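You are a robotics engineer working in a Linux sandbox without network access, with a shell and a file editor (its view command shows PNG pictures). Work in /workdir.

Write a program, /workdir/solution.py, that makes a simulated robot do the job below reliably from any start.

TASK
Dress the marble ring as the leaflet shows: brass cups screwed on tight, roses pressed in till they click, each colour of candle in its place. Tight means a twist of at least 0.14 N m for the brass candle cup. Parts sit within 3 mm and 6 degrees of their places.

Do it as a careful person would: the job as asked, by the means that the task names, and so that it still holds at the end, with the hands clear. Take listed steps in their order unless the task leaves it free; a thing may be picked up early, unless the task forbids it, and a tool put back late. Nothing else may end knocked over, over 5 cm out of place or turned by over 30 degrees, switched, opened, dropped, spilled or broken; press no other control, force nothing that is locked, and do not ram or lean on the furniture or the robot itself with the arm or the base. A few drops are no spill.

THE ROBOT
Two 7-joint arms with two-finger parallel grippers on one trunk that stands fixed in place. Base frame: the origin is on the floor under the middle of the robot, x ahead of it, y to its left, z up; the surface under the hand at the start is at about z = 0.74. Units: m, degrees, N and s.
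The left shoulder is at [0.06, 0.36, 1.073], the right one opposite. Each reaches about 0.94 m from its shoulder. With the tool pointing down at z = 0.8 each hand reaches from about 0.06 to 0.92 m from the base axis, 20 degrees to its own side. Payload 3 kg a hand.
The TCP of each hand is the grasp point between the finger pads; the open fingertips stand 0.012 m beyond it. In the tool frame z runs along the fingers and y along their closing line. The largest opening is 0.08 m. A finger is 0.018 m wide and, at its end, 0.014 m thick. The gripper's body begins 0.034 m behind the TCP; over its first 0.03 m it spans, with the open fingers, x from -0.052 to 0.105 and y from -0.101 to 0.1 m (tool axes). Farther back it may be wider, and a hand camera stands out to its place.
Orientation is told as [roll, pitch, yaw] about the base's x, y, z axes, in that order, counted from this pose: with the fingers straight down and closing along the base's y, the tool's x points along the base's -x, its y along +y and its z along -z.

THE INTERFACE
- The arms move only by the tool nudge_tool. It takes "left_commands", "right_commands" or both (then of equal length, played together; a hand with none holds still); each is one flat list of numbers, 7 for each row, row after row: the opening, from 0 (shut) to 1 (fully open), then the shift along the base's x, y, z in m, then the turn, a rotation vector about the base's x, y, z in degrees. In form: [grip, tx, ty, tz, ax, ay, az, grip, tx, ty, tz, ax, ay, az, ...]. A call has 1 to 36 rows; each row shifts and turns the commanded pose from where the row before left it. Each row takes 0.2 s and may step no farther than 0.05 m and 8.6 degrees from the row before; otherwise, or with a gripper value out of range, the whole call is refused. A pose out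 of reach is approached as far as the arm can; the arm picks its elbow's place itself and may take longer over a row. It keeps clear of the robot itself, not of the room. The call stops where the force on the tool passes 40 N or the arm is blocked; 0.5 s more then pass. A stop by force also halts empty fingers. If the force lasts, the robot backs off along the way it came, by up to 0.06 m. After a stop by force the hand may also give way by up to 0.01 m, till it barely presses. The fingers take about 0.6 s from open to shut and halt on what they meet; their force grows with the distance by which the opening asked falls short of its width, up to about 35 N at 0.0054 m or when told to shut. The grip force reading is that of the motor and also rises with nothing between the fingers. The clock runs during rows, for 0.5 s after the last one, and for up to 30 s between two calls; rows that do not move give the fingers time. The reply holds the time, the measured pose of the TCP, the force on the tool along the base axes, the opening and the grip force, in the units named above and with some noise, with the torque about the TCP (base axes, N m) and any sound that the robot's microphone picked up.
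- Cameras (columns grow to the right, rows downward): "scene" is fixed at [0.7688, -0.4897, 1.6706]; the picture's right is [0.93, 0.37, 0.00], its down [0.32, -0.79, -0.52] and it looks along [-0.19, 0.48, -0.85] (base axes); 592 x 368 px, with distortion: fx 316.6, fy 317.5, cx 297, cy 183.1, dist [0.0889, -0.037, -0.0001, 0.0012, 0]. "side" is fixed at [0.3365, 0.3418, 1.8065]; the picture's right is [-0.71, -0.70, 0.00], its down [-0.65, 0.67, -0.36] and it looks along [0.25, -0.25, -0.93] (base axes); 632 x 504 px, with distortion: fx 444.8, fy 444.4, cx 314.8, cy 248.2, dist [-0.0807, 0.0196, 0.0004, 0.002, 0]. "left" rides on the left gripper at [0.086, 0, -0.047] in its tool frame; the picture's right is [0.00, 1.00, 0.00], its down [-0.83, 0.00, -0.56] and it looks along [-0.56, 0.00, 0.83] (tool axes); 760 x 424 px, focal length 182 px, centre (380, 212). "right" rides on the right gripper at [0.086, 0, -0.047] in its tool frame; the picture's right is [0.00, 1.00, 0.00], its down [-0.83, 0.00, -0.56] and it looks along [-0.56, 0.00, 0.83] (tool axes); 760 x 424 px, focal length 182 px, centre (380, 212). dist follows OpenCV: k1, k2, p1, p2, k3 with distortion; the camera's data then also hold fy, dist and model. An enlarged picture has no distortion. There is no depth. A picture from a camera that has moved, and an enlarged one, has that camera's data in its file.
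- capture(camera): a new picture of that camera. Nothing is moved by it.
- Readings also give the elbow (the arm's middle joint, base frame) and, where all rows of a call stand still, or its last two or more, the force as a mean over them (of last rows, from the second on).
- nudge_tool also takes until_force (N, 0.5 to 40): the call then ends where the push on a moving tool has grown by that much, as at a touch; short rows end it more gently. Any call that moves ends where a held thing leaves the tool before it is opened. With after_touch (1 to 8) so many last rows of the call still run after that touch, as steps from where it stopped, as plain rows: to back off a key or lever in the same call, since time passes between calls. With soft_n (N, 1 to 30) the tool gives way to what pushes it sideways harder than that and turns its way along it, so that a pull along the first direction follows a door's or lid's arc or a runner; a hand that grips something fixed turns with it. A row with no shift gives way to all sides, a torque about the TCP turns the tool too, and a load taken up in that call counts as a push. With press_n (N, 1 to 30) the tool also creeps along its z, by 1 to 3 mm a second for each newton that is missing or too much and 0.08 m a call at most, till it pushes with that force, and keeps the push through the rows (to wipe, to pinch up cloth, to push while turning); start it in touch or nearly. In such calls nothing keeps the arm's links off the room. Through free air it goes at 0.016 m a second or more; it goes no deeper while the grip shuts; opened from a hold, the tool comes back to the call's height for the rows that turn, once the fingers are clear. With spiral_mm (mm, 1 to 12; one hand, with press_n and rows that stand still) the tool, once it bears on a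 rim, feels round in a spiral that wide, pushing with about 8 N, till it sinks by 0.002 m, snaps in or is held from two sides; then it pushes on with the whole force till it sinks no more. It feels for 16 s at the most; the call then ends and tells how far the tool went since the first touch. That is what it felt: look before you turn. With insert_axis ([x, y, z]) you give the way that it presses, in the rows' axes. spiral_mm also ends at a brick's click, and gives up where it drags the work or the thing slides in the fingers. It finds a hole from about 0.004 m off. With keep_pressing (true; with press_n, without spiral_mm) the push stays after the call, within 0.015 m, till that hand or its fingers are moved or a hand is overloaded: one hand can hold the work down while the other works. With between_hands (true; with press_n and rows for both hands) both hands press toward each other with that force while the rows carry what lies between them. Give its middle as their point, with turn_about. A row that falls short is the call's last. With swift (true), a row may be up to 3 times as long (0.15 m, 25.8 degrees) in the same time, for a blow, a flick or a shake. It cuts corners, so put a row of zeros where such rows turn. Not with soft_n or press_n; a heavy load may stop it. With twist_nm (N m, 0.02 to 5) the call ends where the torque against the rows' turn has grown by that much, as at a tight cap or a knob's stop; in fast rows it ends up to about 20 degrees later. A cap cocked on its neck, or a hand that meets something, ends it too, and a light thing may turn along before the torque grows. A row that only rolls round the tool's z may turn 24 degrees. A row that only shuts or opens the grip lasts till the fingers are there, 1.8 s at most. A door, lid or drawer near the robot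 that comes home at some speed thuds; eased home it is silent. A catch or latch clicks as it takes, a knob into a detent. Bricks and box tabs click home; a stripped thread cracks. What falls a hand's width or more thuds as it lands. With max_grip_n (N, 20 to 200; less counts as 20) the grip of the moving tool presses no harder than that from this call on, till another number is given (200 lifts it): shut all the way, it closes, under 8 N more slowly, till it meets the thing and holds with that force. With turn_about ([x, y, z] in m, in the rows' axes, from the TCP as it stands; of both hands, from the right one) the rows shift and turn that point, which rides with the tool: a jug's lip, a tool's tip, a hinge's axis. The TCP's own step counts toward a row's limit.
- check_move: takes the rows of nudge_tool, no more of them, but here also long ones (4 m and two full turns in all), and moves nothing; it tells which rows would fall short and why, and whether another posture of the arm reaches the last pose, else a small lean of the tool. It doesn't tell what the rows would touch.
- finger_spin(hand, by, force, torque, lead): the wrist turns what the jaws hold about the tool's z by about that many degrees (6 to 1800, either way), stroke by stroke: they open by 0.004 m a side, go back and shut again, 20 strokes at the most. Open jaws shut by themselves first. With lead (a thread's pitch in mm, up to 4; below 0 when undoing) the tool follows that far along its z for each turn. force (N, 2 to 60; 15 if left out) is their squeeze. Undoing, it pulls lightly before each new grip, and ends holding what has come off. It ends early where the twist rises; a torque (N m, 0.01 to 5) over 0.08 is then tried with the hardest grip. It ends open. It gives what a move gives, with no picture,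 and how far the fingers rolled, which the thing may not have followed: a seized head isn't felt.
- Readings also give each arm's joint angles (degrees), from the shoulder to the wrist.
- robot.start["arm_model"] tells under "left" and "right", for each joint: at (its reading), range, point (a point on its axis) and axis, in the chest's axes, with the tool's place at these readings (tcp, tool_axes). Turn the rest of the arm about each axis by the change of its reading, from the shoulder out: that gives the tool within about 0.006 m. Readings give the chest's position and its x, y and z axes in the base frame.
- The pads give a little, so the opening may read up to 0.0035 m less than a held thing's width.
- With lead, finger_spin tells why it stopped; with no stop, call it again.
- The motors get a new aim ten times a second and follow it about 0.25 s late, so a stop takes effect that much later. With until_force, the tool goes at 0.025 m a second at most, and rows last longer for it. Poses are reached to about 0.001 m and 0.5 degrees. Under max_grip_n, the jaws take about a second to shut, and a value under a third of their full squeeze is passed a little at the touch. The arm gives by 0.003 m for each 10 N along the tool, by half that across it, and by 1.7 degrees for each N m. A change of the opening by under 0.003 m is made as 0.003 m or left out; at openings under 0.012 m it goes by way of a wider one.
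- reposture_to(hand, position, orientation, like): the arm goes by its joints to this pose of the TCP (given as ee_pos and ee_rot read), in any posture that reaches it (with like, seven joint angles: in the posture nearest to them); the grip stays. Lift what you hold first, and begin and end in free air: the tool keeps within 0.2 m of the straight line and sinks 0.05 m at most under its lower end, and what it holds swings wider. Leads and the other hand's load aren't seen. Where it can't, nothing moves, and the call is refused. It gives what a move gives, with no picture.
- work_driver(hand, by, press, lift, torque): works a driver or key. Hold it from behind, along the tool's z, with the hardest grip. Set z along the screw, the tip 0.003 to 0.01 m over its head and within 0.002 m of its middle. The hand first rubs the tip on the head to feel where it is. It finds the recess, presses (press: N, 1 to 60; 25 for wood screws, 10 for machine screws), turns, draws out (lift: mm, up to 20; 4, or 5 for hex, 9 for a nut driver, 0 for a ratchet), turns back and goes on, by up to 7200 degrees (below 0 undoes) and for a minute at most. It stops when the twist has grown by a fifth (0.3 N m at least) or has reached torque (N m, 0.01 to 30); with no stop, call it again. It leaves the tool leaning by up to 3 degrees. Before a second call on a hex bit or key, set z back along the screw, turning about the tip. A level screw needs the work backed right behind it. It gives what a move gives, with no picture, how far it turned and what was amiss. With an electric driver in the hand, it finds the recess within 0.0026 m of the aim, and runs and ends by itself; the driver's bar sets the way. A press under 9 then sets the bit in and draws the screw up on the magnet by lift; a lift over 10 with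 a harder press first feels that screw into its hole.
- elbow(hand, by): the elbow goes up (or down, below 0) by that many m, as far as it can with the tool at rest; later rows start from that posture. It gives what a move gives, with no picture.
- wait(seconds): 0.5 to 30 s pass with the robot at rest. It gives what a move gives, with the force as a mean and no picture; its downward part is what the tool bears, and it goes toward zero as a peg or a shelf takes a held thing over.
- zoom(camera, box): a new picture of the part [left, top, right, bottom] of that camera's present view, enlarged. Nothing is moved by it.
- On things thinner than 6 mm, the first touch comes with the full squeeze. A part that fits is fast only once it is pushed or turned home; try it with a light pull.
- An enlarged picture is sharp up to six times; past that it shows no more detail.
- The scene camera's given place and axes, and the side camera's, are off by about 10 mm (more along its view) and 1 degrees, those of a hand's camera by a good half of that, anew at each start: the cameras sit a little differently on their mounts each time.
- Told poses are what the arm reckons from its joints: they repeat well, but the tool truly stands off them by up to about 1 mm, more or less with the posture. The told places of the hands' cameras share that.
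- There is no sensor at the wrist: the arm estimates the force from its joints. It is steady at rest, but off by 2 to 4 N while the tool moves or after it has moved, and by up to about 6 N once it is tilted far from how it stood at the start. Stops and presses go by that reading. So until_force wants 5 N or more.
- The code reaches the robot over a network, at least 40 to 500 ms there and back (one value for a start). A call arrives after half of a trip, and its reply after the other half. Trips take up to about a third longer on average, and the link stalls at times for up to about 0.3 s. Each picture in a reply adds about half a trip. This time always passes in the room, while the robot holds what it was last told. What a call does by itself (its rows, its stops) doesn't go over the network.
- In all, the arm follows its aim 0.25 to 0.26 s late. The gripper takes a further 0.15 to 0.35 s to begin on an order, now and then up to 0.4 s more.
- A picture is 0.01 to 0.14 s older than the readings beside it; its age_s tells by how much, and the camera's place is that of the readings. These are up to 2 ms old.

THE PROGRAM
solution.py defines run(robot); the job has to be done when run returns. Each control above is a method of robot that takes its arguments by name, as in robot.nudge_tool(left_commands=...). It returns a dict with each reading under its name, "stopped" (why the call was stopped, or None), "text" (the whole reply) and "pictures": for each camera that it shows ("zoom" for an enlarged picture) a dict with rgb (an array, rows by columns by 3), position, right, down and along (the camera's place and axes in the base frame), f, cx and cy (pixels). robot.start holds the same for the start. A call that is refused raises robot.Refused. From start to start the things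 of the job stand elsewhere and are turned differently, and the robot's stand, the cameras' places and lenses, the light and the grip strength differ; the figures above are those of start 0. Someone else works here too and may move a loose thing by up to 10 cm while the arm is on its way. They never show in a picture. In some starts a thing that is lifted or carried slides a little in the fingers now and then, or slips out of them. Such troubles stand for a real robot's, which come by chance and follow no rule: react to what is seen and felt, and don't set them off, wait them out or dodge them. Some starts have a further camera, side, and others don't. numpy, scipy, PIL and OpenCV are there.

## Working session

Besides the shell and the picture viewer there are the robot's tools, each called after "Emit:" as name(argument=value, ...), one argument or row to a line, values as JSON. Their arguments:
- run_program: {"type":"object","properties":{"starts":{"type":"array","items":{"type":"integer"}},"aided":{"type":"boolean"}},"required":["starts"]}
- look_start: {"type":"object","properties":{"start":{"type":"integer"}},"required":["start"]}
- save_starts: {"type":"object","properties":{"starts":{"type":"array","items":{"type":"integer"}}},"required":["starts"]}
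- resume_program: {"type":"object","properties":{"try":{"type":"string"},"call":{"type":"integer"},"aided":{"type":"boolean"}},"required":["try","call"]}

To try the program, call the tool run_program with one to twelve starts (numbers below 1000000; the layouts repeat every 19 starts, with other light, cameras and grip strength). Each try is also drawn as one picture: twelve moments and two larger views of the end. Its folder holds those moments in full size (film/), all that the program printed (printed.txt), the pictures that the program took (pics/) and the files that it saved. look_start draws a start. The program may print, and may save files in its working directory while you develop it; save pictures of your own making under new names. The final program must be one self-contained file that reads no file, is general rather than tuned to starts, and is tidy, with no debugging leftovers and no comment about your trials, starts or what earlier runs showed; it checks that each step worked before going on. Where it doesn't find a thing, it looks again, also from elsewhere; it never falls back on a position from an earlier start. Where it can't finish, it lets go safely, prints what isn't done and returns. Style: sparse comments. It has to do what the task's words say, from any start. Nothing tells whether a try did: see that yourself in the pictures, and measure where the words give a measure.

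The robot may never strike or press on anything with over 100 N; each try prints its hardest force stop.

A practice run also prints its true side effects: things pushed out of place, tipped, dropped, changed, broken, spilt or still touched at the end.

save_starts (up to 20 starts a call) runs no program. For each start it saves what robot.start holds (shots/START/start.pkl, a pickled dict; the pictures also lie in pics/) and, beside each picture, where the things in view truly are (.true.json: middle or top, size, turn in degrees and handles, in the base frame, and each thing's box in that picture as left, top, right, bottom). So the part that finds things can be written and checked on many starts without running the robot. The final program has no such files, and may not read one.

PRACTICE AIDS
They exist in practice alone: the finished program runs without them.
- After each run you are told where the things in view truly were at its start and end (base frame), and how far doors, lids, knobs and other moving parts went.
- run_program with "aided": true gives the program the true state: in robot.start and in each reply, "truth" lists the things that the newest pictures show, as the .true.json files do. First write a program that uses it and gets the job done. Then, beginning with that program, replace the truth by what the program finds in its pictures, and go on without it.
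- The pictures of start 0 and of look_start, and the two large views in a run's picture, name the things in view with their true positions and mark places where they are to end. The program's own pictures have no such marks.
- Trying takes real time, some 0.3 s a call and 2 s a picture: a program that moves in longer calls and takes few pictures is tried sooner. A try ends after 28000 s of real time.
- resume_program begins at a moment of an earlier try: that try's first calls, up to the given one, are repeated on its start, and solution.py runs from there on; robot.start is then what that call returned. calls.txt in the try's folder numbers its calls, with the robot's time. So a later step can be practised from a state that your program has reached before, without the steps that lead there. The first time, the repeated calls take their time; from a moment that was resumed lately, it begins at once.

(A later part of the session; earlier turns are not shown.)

```bash
cd /workdir && wc -l src/*.py && cat mk.sh && cat src/f_job.py
```

```text
  335 src/a_core.py
  156 src/b_ring.py
   92 src/c_survey.py
  202 src/d_shapes.py
  126 src/e_room.py
  575 src/f_job.py
   24 src/x_probe.py
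   23 src/y_drop.py
  104 src/z_debug.py
 1637 total
cd /workdir/src; cat a_core.py b_ring.py c_survey.py d_shapes.py e_room.py f_job.py "$@" > ../solution.py; cd ..; python -m py_compile solution.py && wc -l solution.py


class Job:
    def __init__(self, robot):
        self.robot = robot
        self.hands = [Hand(robot, "left"), Hand(robot, "right")]
        self.ring = self.survey = None
        self.stages = [[(CUP, seat) for seat in STUDS], [(ROSE, seat) for seat in HOLES]]
        self.loose = []
        self.placed, self.done = set(), set()
        self.turned = {}                # the seats where fastening has begun, with the degrees turned there
        self.failed = []
        self.views = []
        self.setbacks = self.detours = self.slack = 0

    # Moving

    @property
    def seated(self):
        return [self.ring.part(*task) for task in self.placed]

    def room(self, without=None, strict=False):
        parts = [part for part in self.loose + self.seated
                 if without is None or np.linalg.norm(part.middle - without.middle) > 0.01]
        return Room(self.survey, self.ring, parts, 0 if strict else self.slack, self.failed)

    def safe_height(self, hand, goal, yaw, lean):
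        return self.room(strict=True).safe_height(hand, goal, yaw, lean) if self.survey else TABLE_GUESS + 0.21

    def route(self, hand, goal, yaw, lean):
        """The stops on the way up, across and down to a pose."""
        z = self.safe_height(hand, goal, yaw, lean)
        stops = [(level(hand.tcp, z), hand.yaw, hand.lean)] * 2 if hand.tcp[2] < z - 0.003 else []
        if goal[2] < z - 0.003:
            stops += [(level(goal, z), yaw, lean)] * 2
        return stops + [(goal, yaw, lean)]

    def travel(self, hand, goal, yaw, lean):
        stopped = hand.play(hand.rows(self.route(hand, goal, yaw, lean)))
        if stopped:
            raise Trouble(f"the {hand.side} hand was stopped on its way: {stopped}")

    def fly(self, hand, goal, yaw, lean=0.0):
        """Goes to a pose for looking, or as near to it as is safe."""
        goal = hand.within_reach(goal, yaw, lean)
        goal[2] = max(goal[2], self.safe_height(hand, goal, yaw, lean))
        self.travel(hand, hand.within_reach(goal, yaw, lean), yaw, lean)

    def park(self, hand):
        if np.linalg.norm(hand.tcp - hand.home) > 0.03:
            self.fly(hand, hand.home, 0.0)

    def use(self, hand):
        for other in self.hands:
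            if other is not hand:
                self.park(other)

    def hover(self, stance, offset):
        """Brings a hand to a place over a stance, once it is sure that the arm can go all the way."""
        if stance.cost == np.inf:
            self.give_slack()
            raise Trouble("there is no room for the hand")
        hand, pose = stance.hand, (stance.tcp + offset, stance.yaw, stance.lean)
        self.use(hand)
        for afresh in (False, True):
            if afresh:
                self.park(hand)
                hand.straighten(hand.home)
            if hand.reaches(self.route(hand, *pose) + [(stance.tcp, stance.yaw, stance.lean)]):
                self.travel(hand, *pose)
                return hand.settle(*pose)
        raise Trouble(f"the {hand.side} arm cannot get there")

    def give_slack(self):
        """The survey overstates sizes; where that leaves no way, it is taken less strictly."""
        self.slack = min(self.slack + 1, 4)

    # Finding things

    @property
    def aside(self):
        """After each setback the hands look from somewhat different places."""
        return 0.025 * min(self.setbacks, 1) * heading(137.5 * self.setbacks)

    def look_down(self, hand, point, yaw, back, height):
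        eye = point + self.aside - back * heading(yaw) + height * UP
        self.fly(hand, eye - attitude(yaw) @ CAMERA_AT, yaw)

    def sight(self, hand, part, search, least=0.45):
        """The pose of a part that is expected close by, or None."""
        view = hand.zoom([part.foot, part.at(part.kind.height)], part.kind.width / 2 + search + 0.006)
        pose, share = fit_outline(view, part, ON_THE_LEVEL, search)
        return pose if share > least else None

    def expect(self, hand, part, search, least=0.45):
        pose = self.sight(hand, part, search, least)
        if pose is None:
            raise Trouble(f"the {part.kind.name} is not where it was")
        return pose

    def examine(self, part, search):
        """The pose of a part that may have fallen over, as seen from three sides; or None."""
        hand = min(self.hands, key=lambda hand: hand.stretch(part.middle))
        self.use(hand)
        views = []
        for side, back in ((-0.1, 0.13), (0.0, 0.01), (0.1, 0.13)):
            self.look_down(hand, part.middle + [0.0, side, 0.0], 0.0, back, 0.23)
            views.append(hand.zoom(part.middle, part.kind.height / 2 + 0.035))
            self.views.append(hand.capture())
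        pose, share = fit_any_way(views, part, search)
        return pose if share > 0.5 else None

    def seek_ring(self, hand):
        """The ring, roughly, as seen from above it."""
        near = self.ring.centre if self.ring else np.array([0.6, 0.0, TABLE_GUESS + RING_HEIGHT])
        ring = self.ring or find_ring(hand.capture(), near, 0.3)
        for x, y in ((0.0, 0.0), (0.0, 0.0), (-0.1, 0.15), (-0.1, -0.15), (0.1, 0.15), (0.1, -0.15)):
            self.look_down(hand, ring.centre if ring else near + [x, y, 0.0], 0.0, 0.11, 0.32)
            above, ring = ring, find_ring(hand.capture(), near, 0.3)
            if above and ring and gap(above.centre, ring.centre) < 0.04:
                return ring
        raise Trouble("the ring is not seen")

    def find_ring_again(self, hand):
        self.use(hand)
        ring = self.seek_ring(hand)
        self.ring = fit_ring(hand.zoom(ring.rim, 0.015), ring, self.placed)

    def calibrate(self, hand):
        self.use(hand)
        ring = self.seek_ring(hand)
        pictures = [hand.zoom(ring.rim, 0.015).picture]
        hand.white = marble_white(hand.view(pictures[0]), ring)
        for yaw, back, side, height in ((0, 0.1, 0.13, 0.22), (0, 0.1, -0.09, 0.22), (-90, 0.07, 0.0, 0.22),
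                                        (-180, 0.07, 0.0, 0.24), (-90, 0.11, 0.0, 0.32)):
            self.look_down(hand, ring.centre + [0.0, side * hand.sign, 0.0], yaw * hand.sign, back, height)
            pictures.append(hand.zoom(ring.rim, 0.012).picture)
        hand.mount, found = fit_mount(pictures, hand.white, ring)
        hand.raise_camera(ring.centre[2] - found.centre[2])
        self.ring = Ring(level(found.centre, ring.centre[2]), found.bow)

    def gauge_height(self):
        """The pictures leave the table's height open; a light touch on the marble settles it."""
        if self.setbacks:
            self.find_ring_again(self.hands[0])
        room = self.room()
        stance = cheapest(room.stance(hand, self.ring.seat(seat) + TIP * UP, 0.0, 0.0)
                          for hand in self.hands for seat in HOLES)
        hand = stance.hand
        hand.width = 0.0
        self.hover(stance, 0.03 * UP)
        touched = hand.touch(stance.tcp - 0.02 * UP)
        rise = hand.tcp[2] - stance.tcp[2] - 0.0003
        hand.go(hand.tcp + 0.05 * UP)
        if not touched:
            raise Trouble("the ring's top was not felt")
        for each in self.hands:
            each.raise_camera(rise)
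        for point in (self.ring.centre, *(part.foot for part in self.loose)):
            point[2] += rise

    def study_leaflet(self):
        foot = level(self.ring.centre + [0.19, 0.0, 0.0], self.ring.table)
        for (x, y), hand in itertools.product(((-0.02, 0.05), (-0.1, 0.15)), self.hands[::-1]):
            self.use(hand)
            self.fly(hand, self.ring.centre + self.aside + [x, y * hand.sign, 0.28], 0.0, -15.0)
            for side in (-0.1, 0.1):
                corners = [foot + [0.05, side + reach, 0.09] for reach in (-0.22, 0.22)]
                seats = read_leaflet(hand.zoom(corners, 0.05), foot)
                if seats:
                    self.stages.append(list(seats.items()))
                    return
        raise Trouble("the leaflet's plan cannot be read")

    def take_survey(self):
        """Maps the table. A part that is not where an earlier survey found it gets a closer look."""
        self.views = []
        for hand in self.hands:
            self.use(hand)
            hand.width = MAX_OPENING
            for x, y, yaw in ((-0.25, 0.42, 0), (-0.25, 0.12, 0), (-0.03, 0.14, 0), (0.1, 0.14, -180),
                              (0.1, 0.42, -180), (-0.03, 0.42, 0)):
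                self.fly(hand, self.ring.centre + self.aside + [x, y * hand.sign, 0.266], yaw * hand.sign)
                self.views.append(hand.capture())
        survey, count = Survey(self.views, self.ring, self.seated), len(self.views)
        before = self.loose if self.survey else [part for part in survey.parts if part.tilt < 1.0]
        self.survey, self.loose = survey, list(survey.parts)
        for k, part in enumerate(survey.parts):
            same = [old for old in before if old.kind is part.kind and gap(old.middle, part.middle) < 0.006]
            self.loose[k] = same[0] if same else self.examine(part, 0.005) or part
        if len(self.views) > count:
            self.survey = Survey(self.views, self.ring, self.seated)
        for part in self.loose:
            self.unseat(part.kind)

    def forget(self, part):
        self.loose = [other for other in self.loose if other is not part]

    def find_anew(self, part):
        """Finds a part that has just been let go of."""
        self.detours += 1
        seen = self.examine(part, 0.035)
        if seen is None:
            raise Trouble(f"the {part.kind.name} did not stay where it was put")
        self.loose.append(seen)

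    def unseat(self, kind):
        """Notes that a candle is not in its cup."""
        gone = {task for task in self.placed if task[0] is kind and kind in CANDLES}
        self.placed, self.done = self.placed - gone, self.done - gone

    # Handling

    def approach(self, stance, part):
        """Brings the open fingers round a part, looking at it three times on the way down."""
        hand, offset = stance.hand, stance.tcp - part.foot
        hand.width = part.kind.gape
        self.failed.append(stance)
        self.hover(stance, 0.09 * UP)
        part = self.expect(hand, part, 0.01)
        for z, least in ((part.surface()[:, 2].max() + 0.019, 0.4), (stance.tcp[2], 0.3)):
            if hand.go(level(part.foot + offset, z), step=0.005, until_force=8):
                raise Trouble(f"something is in the way of the {part.kind.name}")
            part = self.expect(hand, part, 0.005, least)
        hand.settle(part.foot + offset, stance.yaw, stance.lean)
        return part

    def pick(self, stance, part):
        hand, kind = stance.hand, part.kind
        try:
            seen = self.approach(stance, part)
        finally:
            self.forget(part)
        hand.grip(0.0)
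        load = seen.into_frame(hand.tcp, hand.axes)
        askew = abs(load.axis[1]) > 0.2
        if abs(hand.opening - kind.width) > (0.013 if askew else 0.004):
            raise Trouble(f"the {kind.name} was not gripped")
        self.failed.pop()
        if not askew:
            load.foot[1] = load.axis[1] = 0.0
            load.axis /= np.linalg.norm(load.axis)
        hand.load = load
        if hand.go(hand.tcp + (part.buried + 0.015) * UP, step=0.012) or not hand.holds():
            raise Trouble(f"the {kind.name} did not come up")

    def check_load(self, hand):
        """Sees whether the held part has slid or swivelled."""
        guess = hand.load.out_of_frame(hand.tcp, hand.axes)
        kind, closing = guess.kind, hand.axes[:, 1]
        view = hand.zoom([guess.foot, guess.at(kind.height)], kind.width / 2 + 0.015)
        fits = []
        for swivel in (0.0, 0.12, -0.12, 0.25, -0.25, 0.45, -0.45):
            start = guess.moved(0.0, swivel * closing)
            fits.append(fit_outline(view, start, in_the_grip(start, closing), 0.01))
            if fits[0][1] > 0.6 or kind is ROSE:
                break
        pose, share = max(fits, key=lambda fit: fit[1])
        if share < 0.35 or abs(hand.opening - kind.width) > 0.004:
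            raise Trouble(f"the {kind.name} does not sit well in the hand")
        if kind not in CANDLES and np.linalg.norm(pose.axis - guess.axis) < 0.16:
            slid = np.linalg.norm(view.project(pose.middle) - view.project(guess.middle)) / view.scale(guess.middle)
            pose = Pose.around(kind, pose.middle, guess.axis) if slid > 0.002 else guess
        hand.load = pose.into_frame(hand.tcp, hand.axes)

    def let_go(self, hand, kind):
        for _ in range(2):
            if hand.force[2] > 7.0:
                hand.go(hand.tcp + 0.0002 * min(hand.force[2], 15.0) * UP)
        hand.grip(max(kind.gape, hand.width))
        hand.load = None
        hand.go(hand.tcp + 0.055 * UP, step=0.02)

    def set_down(self, hand):
        """Puts the held part on a free patch of the table, as near upright as it will stay and there is room for."""
        load, kind, room = hand.load, hand.load.kind, self.room()
        spot = room.free_spot()
        handy = cheapest(room.stance(each, spot + 0.02 * UP, LEANS[-1], kind.gape) for each in self.hands).yaw
        resting = 90 if kind in CANDLES else ROSE_LYING if kind is ROSE else 0
        for tilt in [0] * (kind in CANDLES) + sorted(range(-180, 180, 5), key=lambda tilt: abs(abs(tilt) - resting)):
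            lean = wrap(load.upright_lean + tilt)
            posed = load.out_of_frame(np.zeros(3), attitude(0.0, lean))
            yaw = handy - bearing(posed.axis) if posed.tilt > 3.0 else None
            tcp = spot + max(-posed.surface()[:, 2].min(), TIP + 0.005) * UP
            stance = room.stance(hand, tcp, lean, kind.gape, yaw, 180.0)
            if stance.cost < np.inf:
                break
        self.failed.append(stance)
        self.hover(stance, 0.025 * UP)
        self.failed.pop()
        hand.touch(stance.tcp - 0.012 * UP)
        part = load.out_of_frame(hand.tcp, hand.axes)
        self.let_go(hand, kind)
        return part

    def drag(self, part):
        """Draws a part towards open space with the shut fingertips resting on it."""
        room, ways = self.room(part), 0.025 * heading(np.arange(0.0, 360.0, 15.0))
        way = ways[room.clearance(level(part.middle, self.ring.table + 0.01) + ways).argmax()]
        top = part.middle - 0.15 * way + (part.kind.width / 2 + TIP) * UP
        stance = cheapest(room.stance(hand, top, lean, 0.0) for hand in self.hands for lean in LEANS[:4])
        hand = stance.hand
        hand.width = 0.0
        self.failed.append(stance)
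        self.hover(stance, (part.kind.height / 2 + 0.015) * UP)
        if hand.touch(top - 0.008 * UP):
            hand.go(hand.tcp + way, step=0.003)
        hand.go(hand.tcp + 0.05 * UP, step=0.02)
        self.failed.pop()
        self.forget(part)
        self.find_anew(part.moved(0.7 * way))

    def aim(self, hand, kind, seat):
        """The middle of a seat, on the level of the ring's top, as seen from close by; or None."""
        expected = self.ring.seat(seat)
        if kind is ROSE:
            return find_hole(hand.zoom(expected, 0.022), expected, 0.01)
        pose = self.sight(hand, Pose(STUD if kind is CUP else CUP, expected), 0.01)
        return pose and pose.foot

    def seat_stance(self, room, hand, kind, seat, lean):
        return room.stance(hand, self.ring.seat(seat) + (kind.rest + kind.grip) * UP, lean, kind.gape)

    def insert(self, hand, seat):
        """Lowers the held part into its seat and lets go of it."""
        kind, snaps = hand.load.kind, hand.snaps
        for _ in range(5):
            stance = self.seat_stance(self.room(), hand, kind, seat, hand.load.upright_lean)
            self.failed.append(stance)
            out_of_sight_line = 0.0006 * max(stance.lean, 0.0) * heading(stance.yaw)
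            self.hover(stance, (kind.entry - kind.rest + 0.045) * UP + out_of_sight_line)
            target = self.aim(hand, kind, seat)
            if target is None:
                self.find_ring_again(hand)
                continue
            self.check_load(hand)
            lean = hand.load.upright_lean
            if abs(lean - stance.lean) > 8.0:
                self.failed.pop()
                continue
            home = target + kind.rest * UP - attitude(stance.yaw, lean) @ hand.load.foot
            above = home + (kind.entry - kind.rest + 0.005) * UP
            if hand.go(above, stance.yaw, lean, step=0.02):
                raise Trouble(f"the {kind.name} was lost over the ring")
            hand.settle(above, stance.yaw, lean)
            hand.go(home - 0.006 * UP, step=0.002, until_force=6)
            seated = home[2] + (0.008 if kind in CANDLES else 0.003)
            if hand.holds() and (kind is CUP or hand.tcp[2] > seated):
                hand.play([STILL] * 5, press_n=8, spiral_mm=4, insert_axis=[0.0, 0.0, -1.0])
            if not hand.holds():
                raise Trouble(f"the {kind.name} was lost over the ring")
            if hand.tcp[2] < seated:
                self.failed.pop()
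                self.detours = self.slack = 0
                if kind is ROSE and hand.snaps > snaps:
                    self.done.add((kind, seat))
                return self.let_go(hand, kind)
            hand.go(hand.tcp + 0.02 * UP, step=0.01)
        raise Trouble(f"the {kind.name} does not go into its seat")

    # Fastening

    def cup_over(self, point, seat):
        """The cup of a seat, as high as it should stand on its thread by now."""
        rise = CUP.rest * ramp(self.turned.get(seat, 0.0), THREAD, 0.0)
        return Pose(CUP, level(point, self.ring.centre[2] + rise))

    def stroke(self, stance, seat, way, torque):
        """Centres the hand on a cup and turns it on (way 1) or back (-1); returns whether it resisted."""
        hand = stance.hand
        begin, end = (stance.yaw, stance.yaw - stance.span)[::way]
        hand.play(hand.rolls(begin))
        hand.settle(self.expect(hand, self.cup_over(hand.tcp, seat), 0.006, 0.3).at(CUP.grip), begin, 0.0)
        reply = hand.take(self.robot.finger_spin(hand=hand.side, by=begin - end, force=40, torque=torque, lead=way))
        rolled, why = abs(reply["fingers rolled"]), reply["stopped"] or ""
        if "hold nothing" in why:
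            raise Trouble("the fingers missed the cup")
        self.turned[seat] += way * max(rolled, 15.0)
        return "too hard" in why or ("twist" in why and rolled < 25.0)

    def screw(self, seat):
        """Turns a cup until it resists twice in a row. One that binds early or spins freely is taken off again."""
        cup = self.cup_over(self.ring.seat(seat), seat)
        room = self.room(cup)
        stance = cheapest(room.stance(hand, cup.at(CUP.grip), 0.0, CUP.gape, turning=True) for hand in self.hands)
        self.approach(stance, cup)
        self.failed.pop()
        self.turned.setdefault(seat, 0.0)
        firm = 0
        while firm < 2 and self.turned[seat] < 1.7 * THREAD:
            slipping = self.turned[seat] > 1.2 * THREAD
            firm = firm + 1 if self.stroke(stance, seat, 1, 0.18 if slipping else 0.23) else 0
        if firm < 2 or self.turned[seat] < 0.55 * THREAD:
            self.turned[seat] = min(self.turned[seat], THREAD)
            while self.turned[seat] > -90.0:
                if self.stroke(stance, seat, -1, 0.3):
                    raise Trouble("the cup is stuck on its stud")
            del self.turned[seat]
        self.let_go(stance.hand, CUP)
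        if seat not in self.turned:
            raise Trouble("the cup does not screw home")
        self.done.add((CUP, seat))
        self.find_ring_again(stance.hand)

    def press(self, seat):
        """Presses a rose with the shut fingers until it clicks."""
        rose, offset = self.ring.part(ROSE, seat), (ROSE.height + TIP) * UP
        room = self.room(rose)
        stance = cheapest(room.stance(hand, rose.foot + offset, 0.0, 0.0) for hand in self.hands)
        hand, snaps = stance.hand, stance.hand.snaps
        hand.width = 0.0
        self.failed.append(stance)
        self.hover(stance, 0.04 * UP)
        home = self.expect(hand, rose, 0.008).foot + offset
        hand.settle(home + 0.012 * UP, stance.yaw, 0.0)
        hand.play([STILL] * 15, press_n=10)
        if abs(hand.tcp[2] - home[2]) < 0.005:
            self.turned[seat] = 0.0
            for force in (20, 26, 30):
                if hand.snaps == snaps:
                    hand.play([STILL] * 10, press_n=force)
        hand.go(home + 0.04 * UP, step=0.02)
        if hand.snaps == snaps:
            raise Trouble("the rose did not click")
        self.failed.pop()
        self.done.add((ROSE, seat))

    def inspect_candles(self):
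        """Sees from above that each candle set so far stands in its cup."""
        hand = min(self.hands, key=lambda hand: gap(hand.tcp, self.ring.centre))
        self.use(hand)
        unseen = [task for task in self.placed if task[0] in CANDLES]
        for side, back in ((0.0, 0.16), (0.12, 0.16), (-0.12, 0.16), (0.0, 0.26)):
            self.look_down(hand, self.ring.centre + [0.0, side, 0.0], 0.0, back, 0.32)
            unseen = [task for task in unseen if not self.sight(hand, self.ring.part(*task), 0.004)]
            if not unseen:
                self.done |= self.placed
                return
        raise Trouble(f"the {unseen[0][0].name} is not seen in its cup")

    # The order of the work

    def plan(self, tasks, parts):
        """Shares out the parts among the seats; returns the easiest move as (stance, part, seat), or None.

        A move without a seat sets the part down where it is easier to take."""
        room = self.room()

        @cache
        def seat_cost(hand, kind, seat, lean):
            return self.seat_stance(room, hand, kind, seat, lean).cost

        costs, moves = np.full((len(parts), len(tasks)), 1e3), {}
        for i, part in enumerate(parts):
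            around = self.room(part)
            grasps = [grasp for hand in self.hands for grasp in around.grasps(hand, part)]
            for (j, (kind, seat)), (stance, lean) in itertools.product(enumerate(tasks), grasps):
                if kind is not part.kind or stance.cost == np.inf:
                    continue
                direct = np.inf if lean is None else seat_cost(stance.hand, kind, seat, 1.12 * lean)
                detour = min(seat_cost(hand, kind, seat, each) for hand in self.hands for each in LEANS[:4])
                detour += 8.0 + 5.0 * self.detours + (25.0 + abs(stance.lean) / 5 if lean is None else abs(lean) / 5)
                for cost, goal in ((direct, seat), (detour, None)):
                    if stance.cost + cost < costs[i, j]:
                        costs[i, j], moves[i, j] = stance.cost + cost, (stance, part, goal)
        pairs = [pair for pair in zip(*linear_sum_assignment(costs)) if pair in moves]
        on_the_ring = [gap(part.middle, self.ring.centre) < RING_OUTER + 0.01 for part in parts]
        return moves[min(pairs, key=lambda pair: costs[pair] - 100 * on_the_ring[pair[0]])] if pairs else None

    def carry(self, stance, part, seat):
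        self.pick(stance, part)
        self.unseat(part.kind)
        if seat is None:
            return self.find_anew(self.set_down(stance.hand))
        try:
            self.insert(stance.hand, seat)
        finally:
            self.placed.add((part.kind, seat))      # a part that slipped out may be in its seat, too

    def free(self, hemmed):
        """Makes room round a part that is hemmed in: takes away a candle beside it, or draws it into the open."""
        for part in sorted(self.loose + self.seated, key=lambda part: gap(part.middle, hemmed.middle)):
            if part.kind in CANDLES and part is not hemmed and gap(part.middle, hemmed.middle) < 0.11:
                room = self.room(part)
                stance = cheapest(stance for hand in self.hands for stance, _ in room.grasps(hand, part))
                if stance.cost < np.inf:
                    return self.carry(stance, part, None)
        self.drag(hemmed)

    def fetch(self, tasks):
        parts = [part for part in self.loose if any(part.kind is kind for kind, _ in tasks)]
        if not parts:
            raise Trouble(f"no loose {tasks[0][0].name} is seen")
        parts = [part for part in parts if part.kind in CANDLES and part.tilt > 45.0] or parts      # fallen ones first
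        for _ in range(5):
            if move := self.plan(tasks, parts):
                return self.carry(*move)
            self.give_slack()
        self.slack = 0
        self.free(parts[0])

    def step(self, tasks):
        kind, seat = next((task for task in tasks if task in self.placed), (None, None))
        if kind is CUP:
            self.screw(seat)
        elif kind is ROSE:
            self.press(seat)
        elif kind:
            self.inspect_candles()
        else:
            self.fetch(tasks)

    def empty_hands(self):
        for hand in self.hands:
            if hand.load and hand.load.kind in CANDLES and not hand.holds():
                kind, axis = hand.load.kind, hand.load.axis
                hand.load = Pose(kind, -(kind.height + 0.005) * axis, axis)     # it may still hang by its wick
                self.set_down(hand)
            elif hand.holds():
                self.set_down(hand)
            elif hand.width == 0.0 and hand.opening > 0.003:
                hand.grip(min(hand.opening + 0.017, MAX_OPENING))
            hand.load = None

    def recover(self):
        self.empty_hands()
        self.placed = {(kind, seat) for kind, seat in self.placed
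                       if kind in CANDLES or seat in self.turned or (kind, seat) in self.done}
        self.find_ring_again(self.hands[self.setbacks % 2])
        self.take_survey()

    def attempt(self, action, *arguments):
        try:
            action(*arguments)
            return True
        except (Trouble, self.robot.Refused) as trouble:
            print(f"Setback: {trouble}.")
            self.setbacks += 1
            return False

    def persist(self, action, *arguments):
        return any(self.attempt(action, *arguments) for _ in range(4))

    def next_tasks(self):
        """What is left of the first stage that is not finished."""
        return next(filter(None, ([task for task in stage if task not in self.done] for stage in self.stages)), [])

    def dress(self):
        if not (all(self.persist(self.calibrate, hand) for hand in self.hands)
                and all(self.persist(action) for action in (self.study_leaflet, self.take_survey, self.gauge_height))):
            return
        for _ in range(70):
            if not self.next_tasks() or self.setbacks > 16:
                return
            if not (self.attempt(self.step, self.next_tasks()) or self.persist(self.recover)):
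                return

    def finish(self):
        self.persist(self.empty_hands)
        for hand in self.hands:
            self.persist(self.park, hand)
        for kind, count in ((CUP, len(STUDS)), (ROSE, len(HOLES)), *((kind, 1) for kind in CANDLES)):
            missing = count - sum(task[0] is kind for task in self.done)
            if missing:
                print(f"Not done: {missing} x {kind.name}.")
        if not self.next_tasks():
            print("The ring is dressed.")


def run(robot):
    job = Job(robot)
    try:
        job.dress()
    finally:
        job.finish()
```

```bash
cd /workdir && cat src/a_core.py
```

```text
"""Dress the marble ring as its leaflet shows: screw on the cups, press in the roses, set the candles."""
import itertools
from functools import cache, cached_property
from typing import NamedTuple

import cv2
import numpy as np
from scipy import ndimage
from scipy.optimize import least_squares, linear_sum_assignment
from scipy.spatial.transform import Rotation

UP = np.array([0.0, 0.0, 1.0])
TOOL_DOWN = np.diag([-1.0, 1.0, -1.0])
STILL = [0.0] * 6
TABLE_GUESS = 0.74
MAX_OPENING = 0.08
TIP = 0.012
REACH = 0.712                       # shoulder to wrist, with the elbow still bent
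LEANS = (0.0, -15.0, 15.0, 30.0, 40.0, 48.0)
CAMERA_AT = np.array([0.086, 0.0, -0.047])

RING_HEIGHT = 0.024
RING_INNER, RING_OUTER = 0.052, 0.104
SEAT_RADIUS = 0.078
HOLE_RADIUS, HOLE_CHAMFER = 0.0033, 0.002
TINTS = ("gold", "pink", "red", "green", "purple")
HOLES, STUDS = (0, 2, 4, 6), (1, 3, 5, 7)
THREAD = 1080.0                     # degrees from setting a cup on to its being tight
BLOCK_HEIGHT, BLOCK_FLOOR = 0.034, 0.010
ROSE_LYING = 50                     # the tilt at which a rose rests on its stem and its rim
LEAFLET_LEAN = np.radians(27.0)


class Kind(NamedTuple):
    """A round part. Heights count from its foot; entry and rest are the foot's heights over the ring's top."""
    name: str
    tint: str
    profile: tuple                  # (height, radius) of its coloured body
    height: float
    grip: float
    entry: float = 0.0
    rest: float = 0.0

    @property
    def width(self):
        return 2 * max(radius for _, radius in self.profile)

    @property
    def gape(self):
        """How wide the fingers open for it."""
        return self.width + 0.017

    @property
    def middle(self):
        return (self.profile[0][0] + self.profile[-1][0]) / 2


def candle(name, tint, height):
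    profile = ((0.0008, 0.0103), (height - 0.0205, 0.0104), (height - 0.0145, 0.0077), (height - 0.0095, 0.0028))
    return Kind(name + " candle", tint, profile, height, height - 0.026, 0.030, 0.012)


STUD = Kind("stud", "warm", ((0.0, 0.003), (0.008, 0.003)), 0.008, 0.004)
CUP = Kind("cup", "gold", ((0.0005, 0.0148), (0.0297, 0.0148)), 0.030, 0.020, 0.008, 0.003)
ROSE = Kind("rose", "pink", ((0.012, 0.004), (0.0157, 0.015), (0.026, 0.015), (0.0318, 0.008), (0.034, 0.004)),
            0.034, 0.027, 0.0, -0.011)
CANDLES = (candle("purple", "purple", 0.133), candle("green", "green", 0.113), candle("yellow", "gold", 0.093),
           candle("red", "red", 0.073))


class Trouble(Exception):
    """A step did not work; the caller looks again and retries."""


def heading(degrees):
    a = np.radians(degrees)
    return np.stack([np.cos(a), np.sin(a), np.zeros_like(a)], -1)


def attitude(yaw, lean=0.0):
    """Tool axes for a yaw and a lean about the closing line (above 0 lifts the camera)."""
    yaw, lean = np.broadcast_arrays(yaw, np.radians(lean))
    ahead, sin, cos = heading(yaw), np.sin(lean)[..., None], np.cos(lean)[..., None]
    return np.stack([sin * UP - cos * ahead, heading(yaw + 90.0), -sin * ahead - cos * UP], -1)


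def bearing(vector):
    return float(np.degrees(np.arctan2(vector[1], vector[0])))


def wrap(degrees):
    return (degrees + 180.0) % 360.0 - 180.0


def gap(a, b):
    return float(np.hypot(a[0] - b[0], a[1] - b[1]))


def level(point, z):
    return np.array([point[0], point[1], z])


def ramp(x, zero, one):
    return np.clip((x - zero) / (one - zero), 0.0, 1.0)


def sample(image, uv, outside=np.nan):
    uv = np.asarray(uv, np.float32)
    flat = uv.reshape(-1, uv.shape[-2], 2)
    out = cv2.remap(image, flat, None, cv2.INTER_LINEAR, borderMode=cv2.BORDER_CONSTANT,
                    borderValue=(outside,) * 4)
    return out.reshape(uv.shape[:-1] + image.shape[2:])


def chroma_of(rgb):
    """log(red / green) and log(blue / green)."""
    return np.log((rgb[..., ::2] + 6.0) / (rgb[..., 1:2] + 6.0))


def tint(chroma, name):
    """How surely each pixel has a colour, from 0 to 1."""
    red, blue = chroma[..., 0], chroma[..., 1]
    if name == "gold":
        return ramp(blue, -0.42, -0.66) * ramp(red + 0.12 * blue, 0.04, 0.09) * ramp(red + 0.3 * blue, 0.5, 0.35)
    if name == "warm":
        return ramp(blue, -0.18, -0.42)
    if name == "pink":
        return ramp(red, 0.2, 0.45) * ramp(blue - 0.15 * red, -0.08, 0.06) * ramp(red - blue, 0.0, 0.15) \
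            * ramp(red - 2.0 * blue, 0.62, 0.45)
    if name == "red":
        return ramp(red, 0.4, 0.8) * ramp(red - 2.0 * blue, 0.45, 0.62) * ramp(blue, -0.5, -0.35)
    if name == "green":
        return ramp(red, -0.03, -0.3) * ramp(blue, -0.08, -0.2)
    return ramp(blue, 0.08, 0.35) * ramp(blue - red, -0.12, 0.03) * ramp(red, 0.08, 0.18)


class View:
    """A picture of a hand camera, with the camera's place corrected by the hand's calibration."""

    def __init__(self, picture, mount, white):
        self.picture = picture
        self.white = white
        self.masks = {}
        self.rgb = picture["rgb"]
        self.f = picture["f"]
        self.centre = np.array([picture["cx"], picture["cy"]]) - 0.5
        told = np.array([picture["right"], picture["down"], picture["along"]]).T
        self.eye = picture["position"] + told @ mount[:3]
        self.axes = told @ Rotation.from_rotvec(mount[3:]).as_matrix()

    def project(self, points):
        q = (points - self.eye) @ self.axes
        return self.centre + self.f * q[..., :2] / np.maximum(q[..., 2:], 1e-3)

    def scale(self, point):
        """Pixels per metre at a point."""
        return self.f / max((point - self.eye) @ self.axes[:, 2], 1e-3)

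    def plan(self, image, centre, half, cell, outside=np.nan):
        """The image as seen from straight above on the level of centre, and the points of its cells."""
        steps = np.arange(-half, half + cell / 2, cell)
        x, y = np.meshgrid(steps, steps, indexing="ij")
        points = centre + np.stack([x, y, np.zeros_like(x)], -1)
        return sample(image, self.project(points), outside), points

    @cached_property
    def linear(self):
        return cv2.GaussianBlur(self.rgb.astype(np.float32), (0, 0), 0.7) / np.float32(self.white)

    @cached_property
    def chroma(self):
        """Each pixel's chroma and brightness."""
        return np.dstack([chroma_of(self.linear), self.linear.max(-1)])

    def mask(self, name, blur):
        """Where the picture has a colour, blurred by so many pixels."""
        key = name, max(round(blur), 1)
        if key not in self.masks:
            self.masks[key] = cv2.GaussianBlur(tint(self.chroma, name).astype(np.float32), (0, 0), key[1])
        return self.masks[key]


class Hand:
    def __init__(self, robot, side):
        self.robot, self.side = robot, side
        self.sign = 1.0 if side == "left" else -1.0
        chest = np.array(robot.start["chest position"])
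        self.shoulder = chest + np.array(robot.start["arm_model"][side]["point"][0])
        self.home = np.array([0.42, 0.6 * self.sign, 1.06])
        self.mount = np.zeros(6)
        self.white = np.ones(3)
        self.load = None                # the held part's pose in the tool frame
        self.snaps = 0
        self.take(robot.start)
        self.start_axes = self.axes
        self.width = min(self.opening, MAX_OPENING)

    def take(self, reply):
        self.reply = reply
        self.snaps += any(sound in reply["text"].partition("heard")[2] for sound in ("snap", "click"))
        self.tcp = np.array(reply[self.side + "_ee_pos"])
        self.axes = Rotation.from_euler("xyz", reply[self.side + "_ee_rot"], degrees=True).as_matrix() @ TOOL_DOWN
        closing = self.axes[:, 1]
        turn = self.sign * reply[self.side + "_joint angles"][6] + bearing(self.tcp - self.shoulder)
        self.yaw = turn + wrap(bearing(closing) - 90.0 - turn)
        self.lean = float(np.degrees(np.arctan2(-self.axes[:, 2] @ heading(self.yaw), -self.axes[2, 2])))
        return reply

    @property
    def opening(self):
        return self.reply[self.side + "_opening"]

    @property
    def force(self):
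        return np.array(self.reply[self.side + "_ft_force"])

    def stretch(self, tcp, yaw=0.0, lean=0.0):
        """The distance from the shoulder to the wrist."""
        along = attitude(yaw, lean)[..., 2]
        to_flange = tcp - 0.207 * along - self.shoulder
        axial = np.sum(to_flange * along, -1)
        return np.hypot(axial, np.linalg.norm(to_flange - axial[..., None] * along, axis=-1) - 0.088)

    def within_reach(self, tcp, yaw=0.0, lean=0.0):
        """The point itself, or the nearest one towards the shoulder that the hand reaches."""
        tcp = np.array(tcp, float)
        inward = -heading(bearing(tcp - self.shoulder))
        while self.stretch(tcp, yaw, lean) > REACH - 0.017 and gap(tcp, self.shoulder) > 0.3:
            tcp += 0.005 * inward
        return tcp

    def yaws(self, tcp, lean):
        """The yaws that the wrist allows at a place."""
        spare = 5.0 * (abs(lean) // 8)
        return np.sort(bearing(tcp - self.shoulder) + self.sign * np.arange(spare - 190.0, 95.1 - spare, 5.0))

    def rows(self, stops, step=0.04, swing=7.0):
        """Rows that lead from the present pose through stops, each a (tcp, yaw, lean)."""
        rows = []
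        tcp, yaw, lean, axes = self.tcp, self.yaw, self.lean, self.axes
        for goal, goal_yaw, goal_lean in stops:
            turn = np.hypot(goal_yaw - yaw, goal_lean - lean)
            count = int(max(np.ceil(np.linalg.norm(goal - tcp) / step), np.ceil(turn / swing), 1))
            for share in np.arange(1, count + 1) / count:
                ahead = attitude(yaw + share * (goal_yaw - yaw), lean + share * (goal_lean - lean))
                spin = Rotation.from_matrix(ahead @ axes.T).as_rotvec(degrees=True)
                spin *= min(1.0, 1.2 * swing / max(np.linalg.norm(spin), 1e-9))
                rows.append([*((goal - tcp) / count), *spin])
                axes = Rotation.from_rotvec(spin, degrees=True).as_matrix() @ axes
            tcp, yaw, lean = goal, goal_yaw, goal_lean
        return rows

    def rolls(self, yaw):
        count = int(abs(yaw - self.yaw) // 22.0) + 1
        return [[0.0, 0.0, 0.0, 0.0, 0.0, (yaw - self.yaw) / count]] * count

    def commands(self, rows):
        return {self.side + "_commands": [float(x) for row in rows for x in (self.width / MAX_OPENING, *row)]}

    def reaches(self, stops):
        return "fall short" not in self.robot.check_move(**self.commands(self.rows(stops, 0.2, 25.0)))["text"]

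    def play(self, rows, **options):
        """Runs rows; returns why they were stopped, or None."""
        for first in range(0, len(rows), 36):
            self.take(self.robot.nudge_tool(**self.commands(rows[first:first + 36]), **options))
            if self.reply["stopped"]:
                return self.reply["stopped"]
        return None

    def go(self, tcp, yaw=None, lean=None, step=0.04, **options):
        stop = (np.array(tcp, float), self.yaw if yaw is None else yaw, self.lean if lean is None else lean)
        return self.play(self.rows([stop], step), **options)

    def touch(self, goal):
        """Feels its way towards goal; returns whether it was stopped twice at the same height."""
        felt = np.inf
        for _ in range(5):
            if not self.go(goal, step=0.002, until_force=5):
                return False
            if abs(self.tcp[2] - felt) < 0.001:
                return True
            felt = self.tcp[2]
        return False

    def is_at(self, tcp, yaw, lean, distance, angle):
        turn = Rotation.from_matrix(attitude(yaw, lean) @ self.axes.T).magnitude()
        return np.linalg.norm(self.tcp - tcp) < distance and np.degrees(turn) < angle

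    def settle(self, tcp, yaw, lean):
        for _ in range(3):
            if not self.is_at(tcp, yaw, lean, 0.0006, 1.0):
                self.play(self.rows([(tcp, yaw, lean)], 0.02) + [STILL])
        if not self.is_at(tcp, yaw, lean, 0.002, 2.5):
            raise Trouble(f"the {self.side} hand does not reach its pose")

    def holds(self):
        return self.load is not None and self.width == 0.0 and self.opening > 0.003

    def grip(self, width):
        self.width = width
        self.play([STILL])

    def straighten(self, tcp):
        """Goes to a place in the posture that the arm began with."""
        self.take(self.robot.reposture_to(hand=self.side, position=tcp.tolist(), orientation=[0.0, 0.0, 0.0],
                                          like=self.robot.start[self.side + "_joint angles"]))

    def view(self, picture):
        return View(picture, self.mount, self.white)

    def raise_camera(self, rise):
        """Corrects the camera's place along the fingers."""
        told = self.robot.start["pictures"][self.side]
        self.mount[:3] -= rise * np.array([told[name] @ self.start_axes[:, 2] for name in ("right", "down", "along")])

    def capture(self):
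        return self.view(self.robot.capture(camera=self.side)["pictures"][self.side])

    def zoom(self, points, margin):
        """An enlarged picture that holds the points, with a margin (m) round them."""
        told = dict(self.robot.start["pictures"][self.side])
        turn = self.axes @ self.start_axes.T
        told.update({name: turn @ told[name] for name in ("right", "down", "along")})
        told["position"] = self.tcp + self.axes @ CAMERA_AT
        wide = self.view(told)
        points = np.atleast_2d(points)
        uv = wide.project(points)
        pad = np.array([[margin * wide.scale(p)] for p in points])
        size = np.array(wide.rgb.shape[1::-1])
        low = np.clip((uv - pad).min(0), 0, size - 40)
        high = np.clip((uv + pad).max(0), low + 40, size)
        box = [int(round(x)) for x in (*low, *high)]
        return self.view(self.robot.zoom(camera=self.side, box=box)["pictures"]["zoom"])
```

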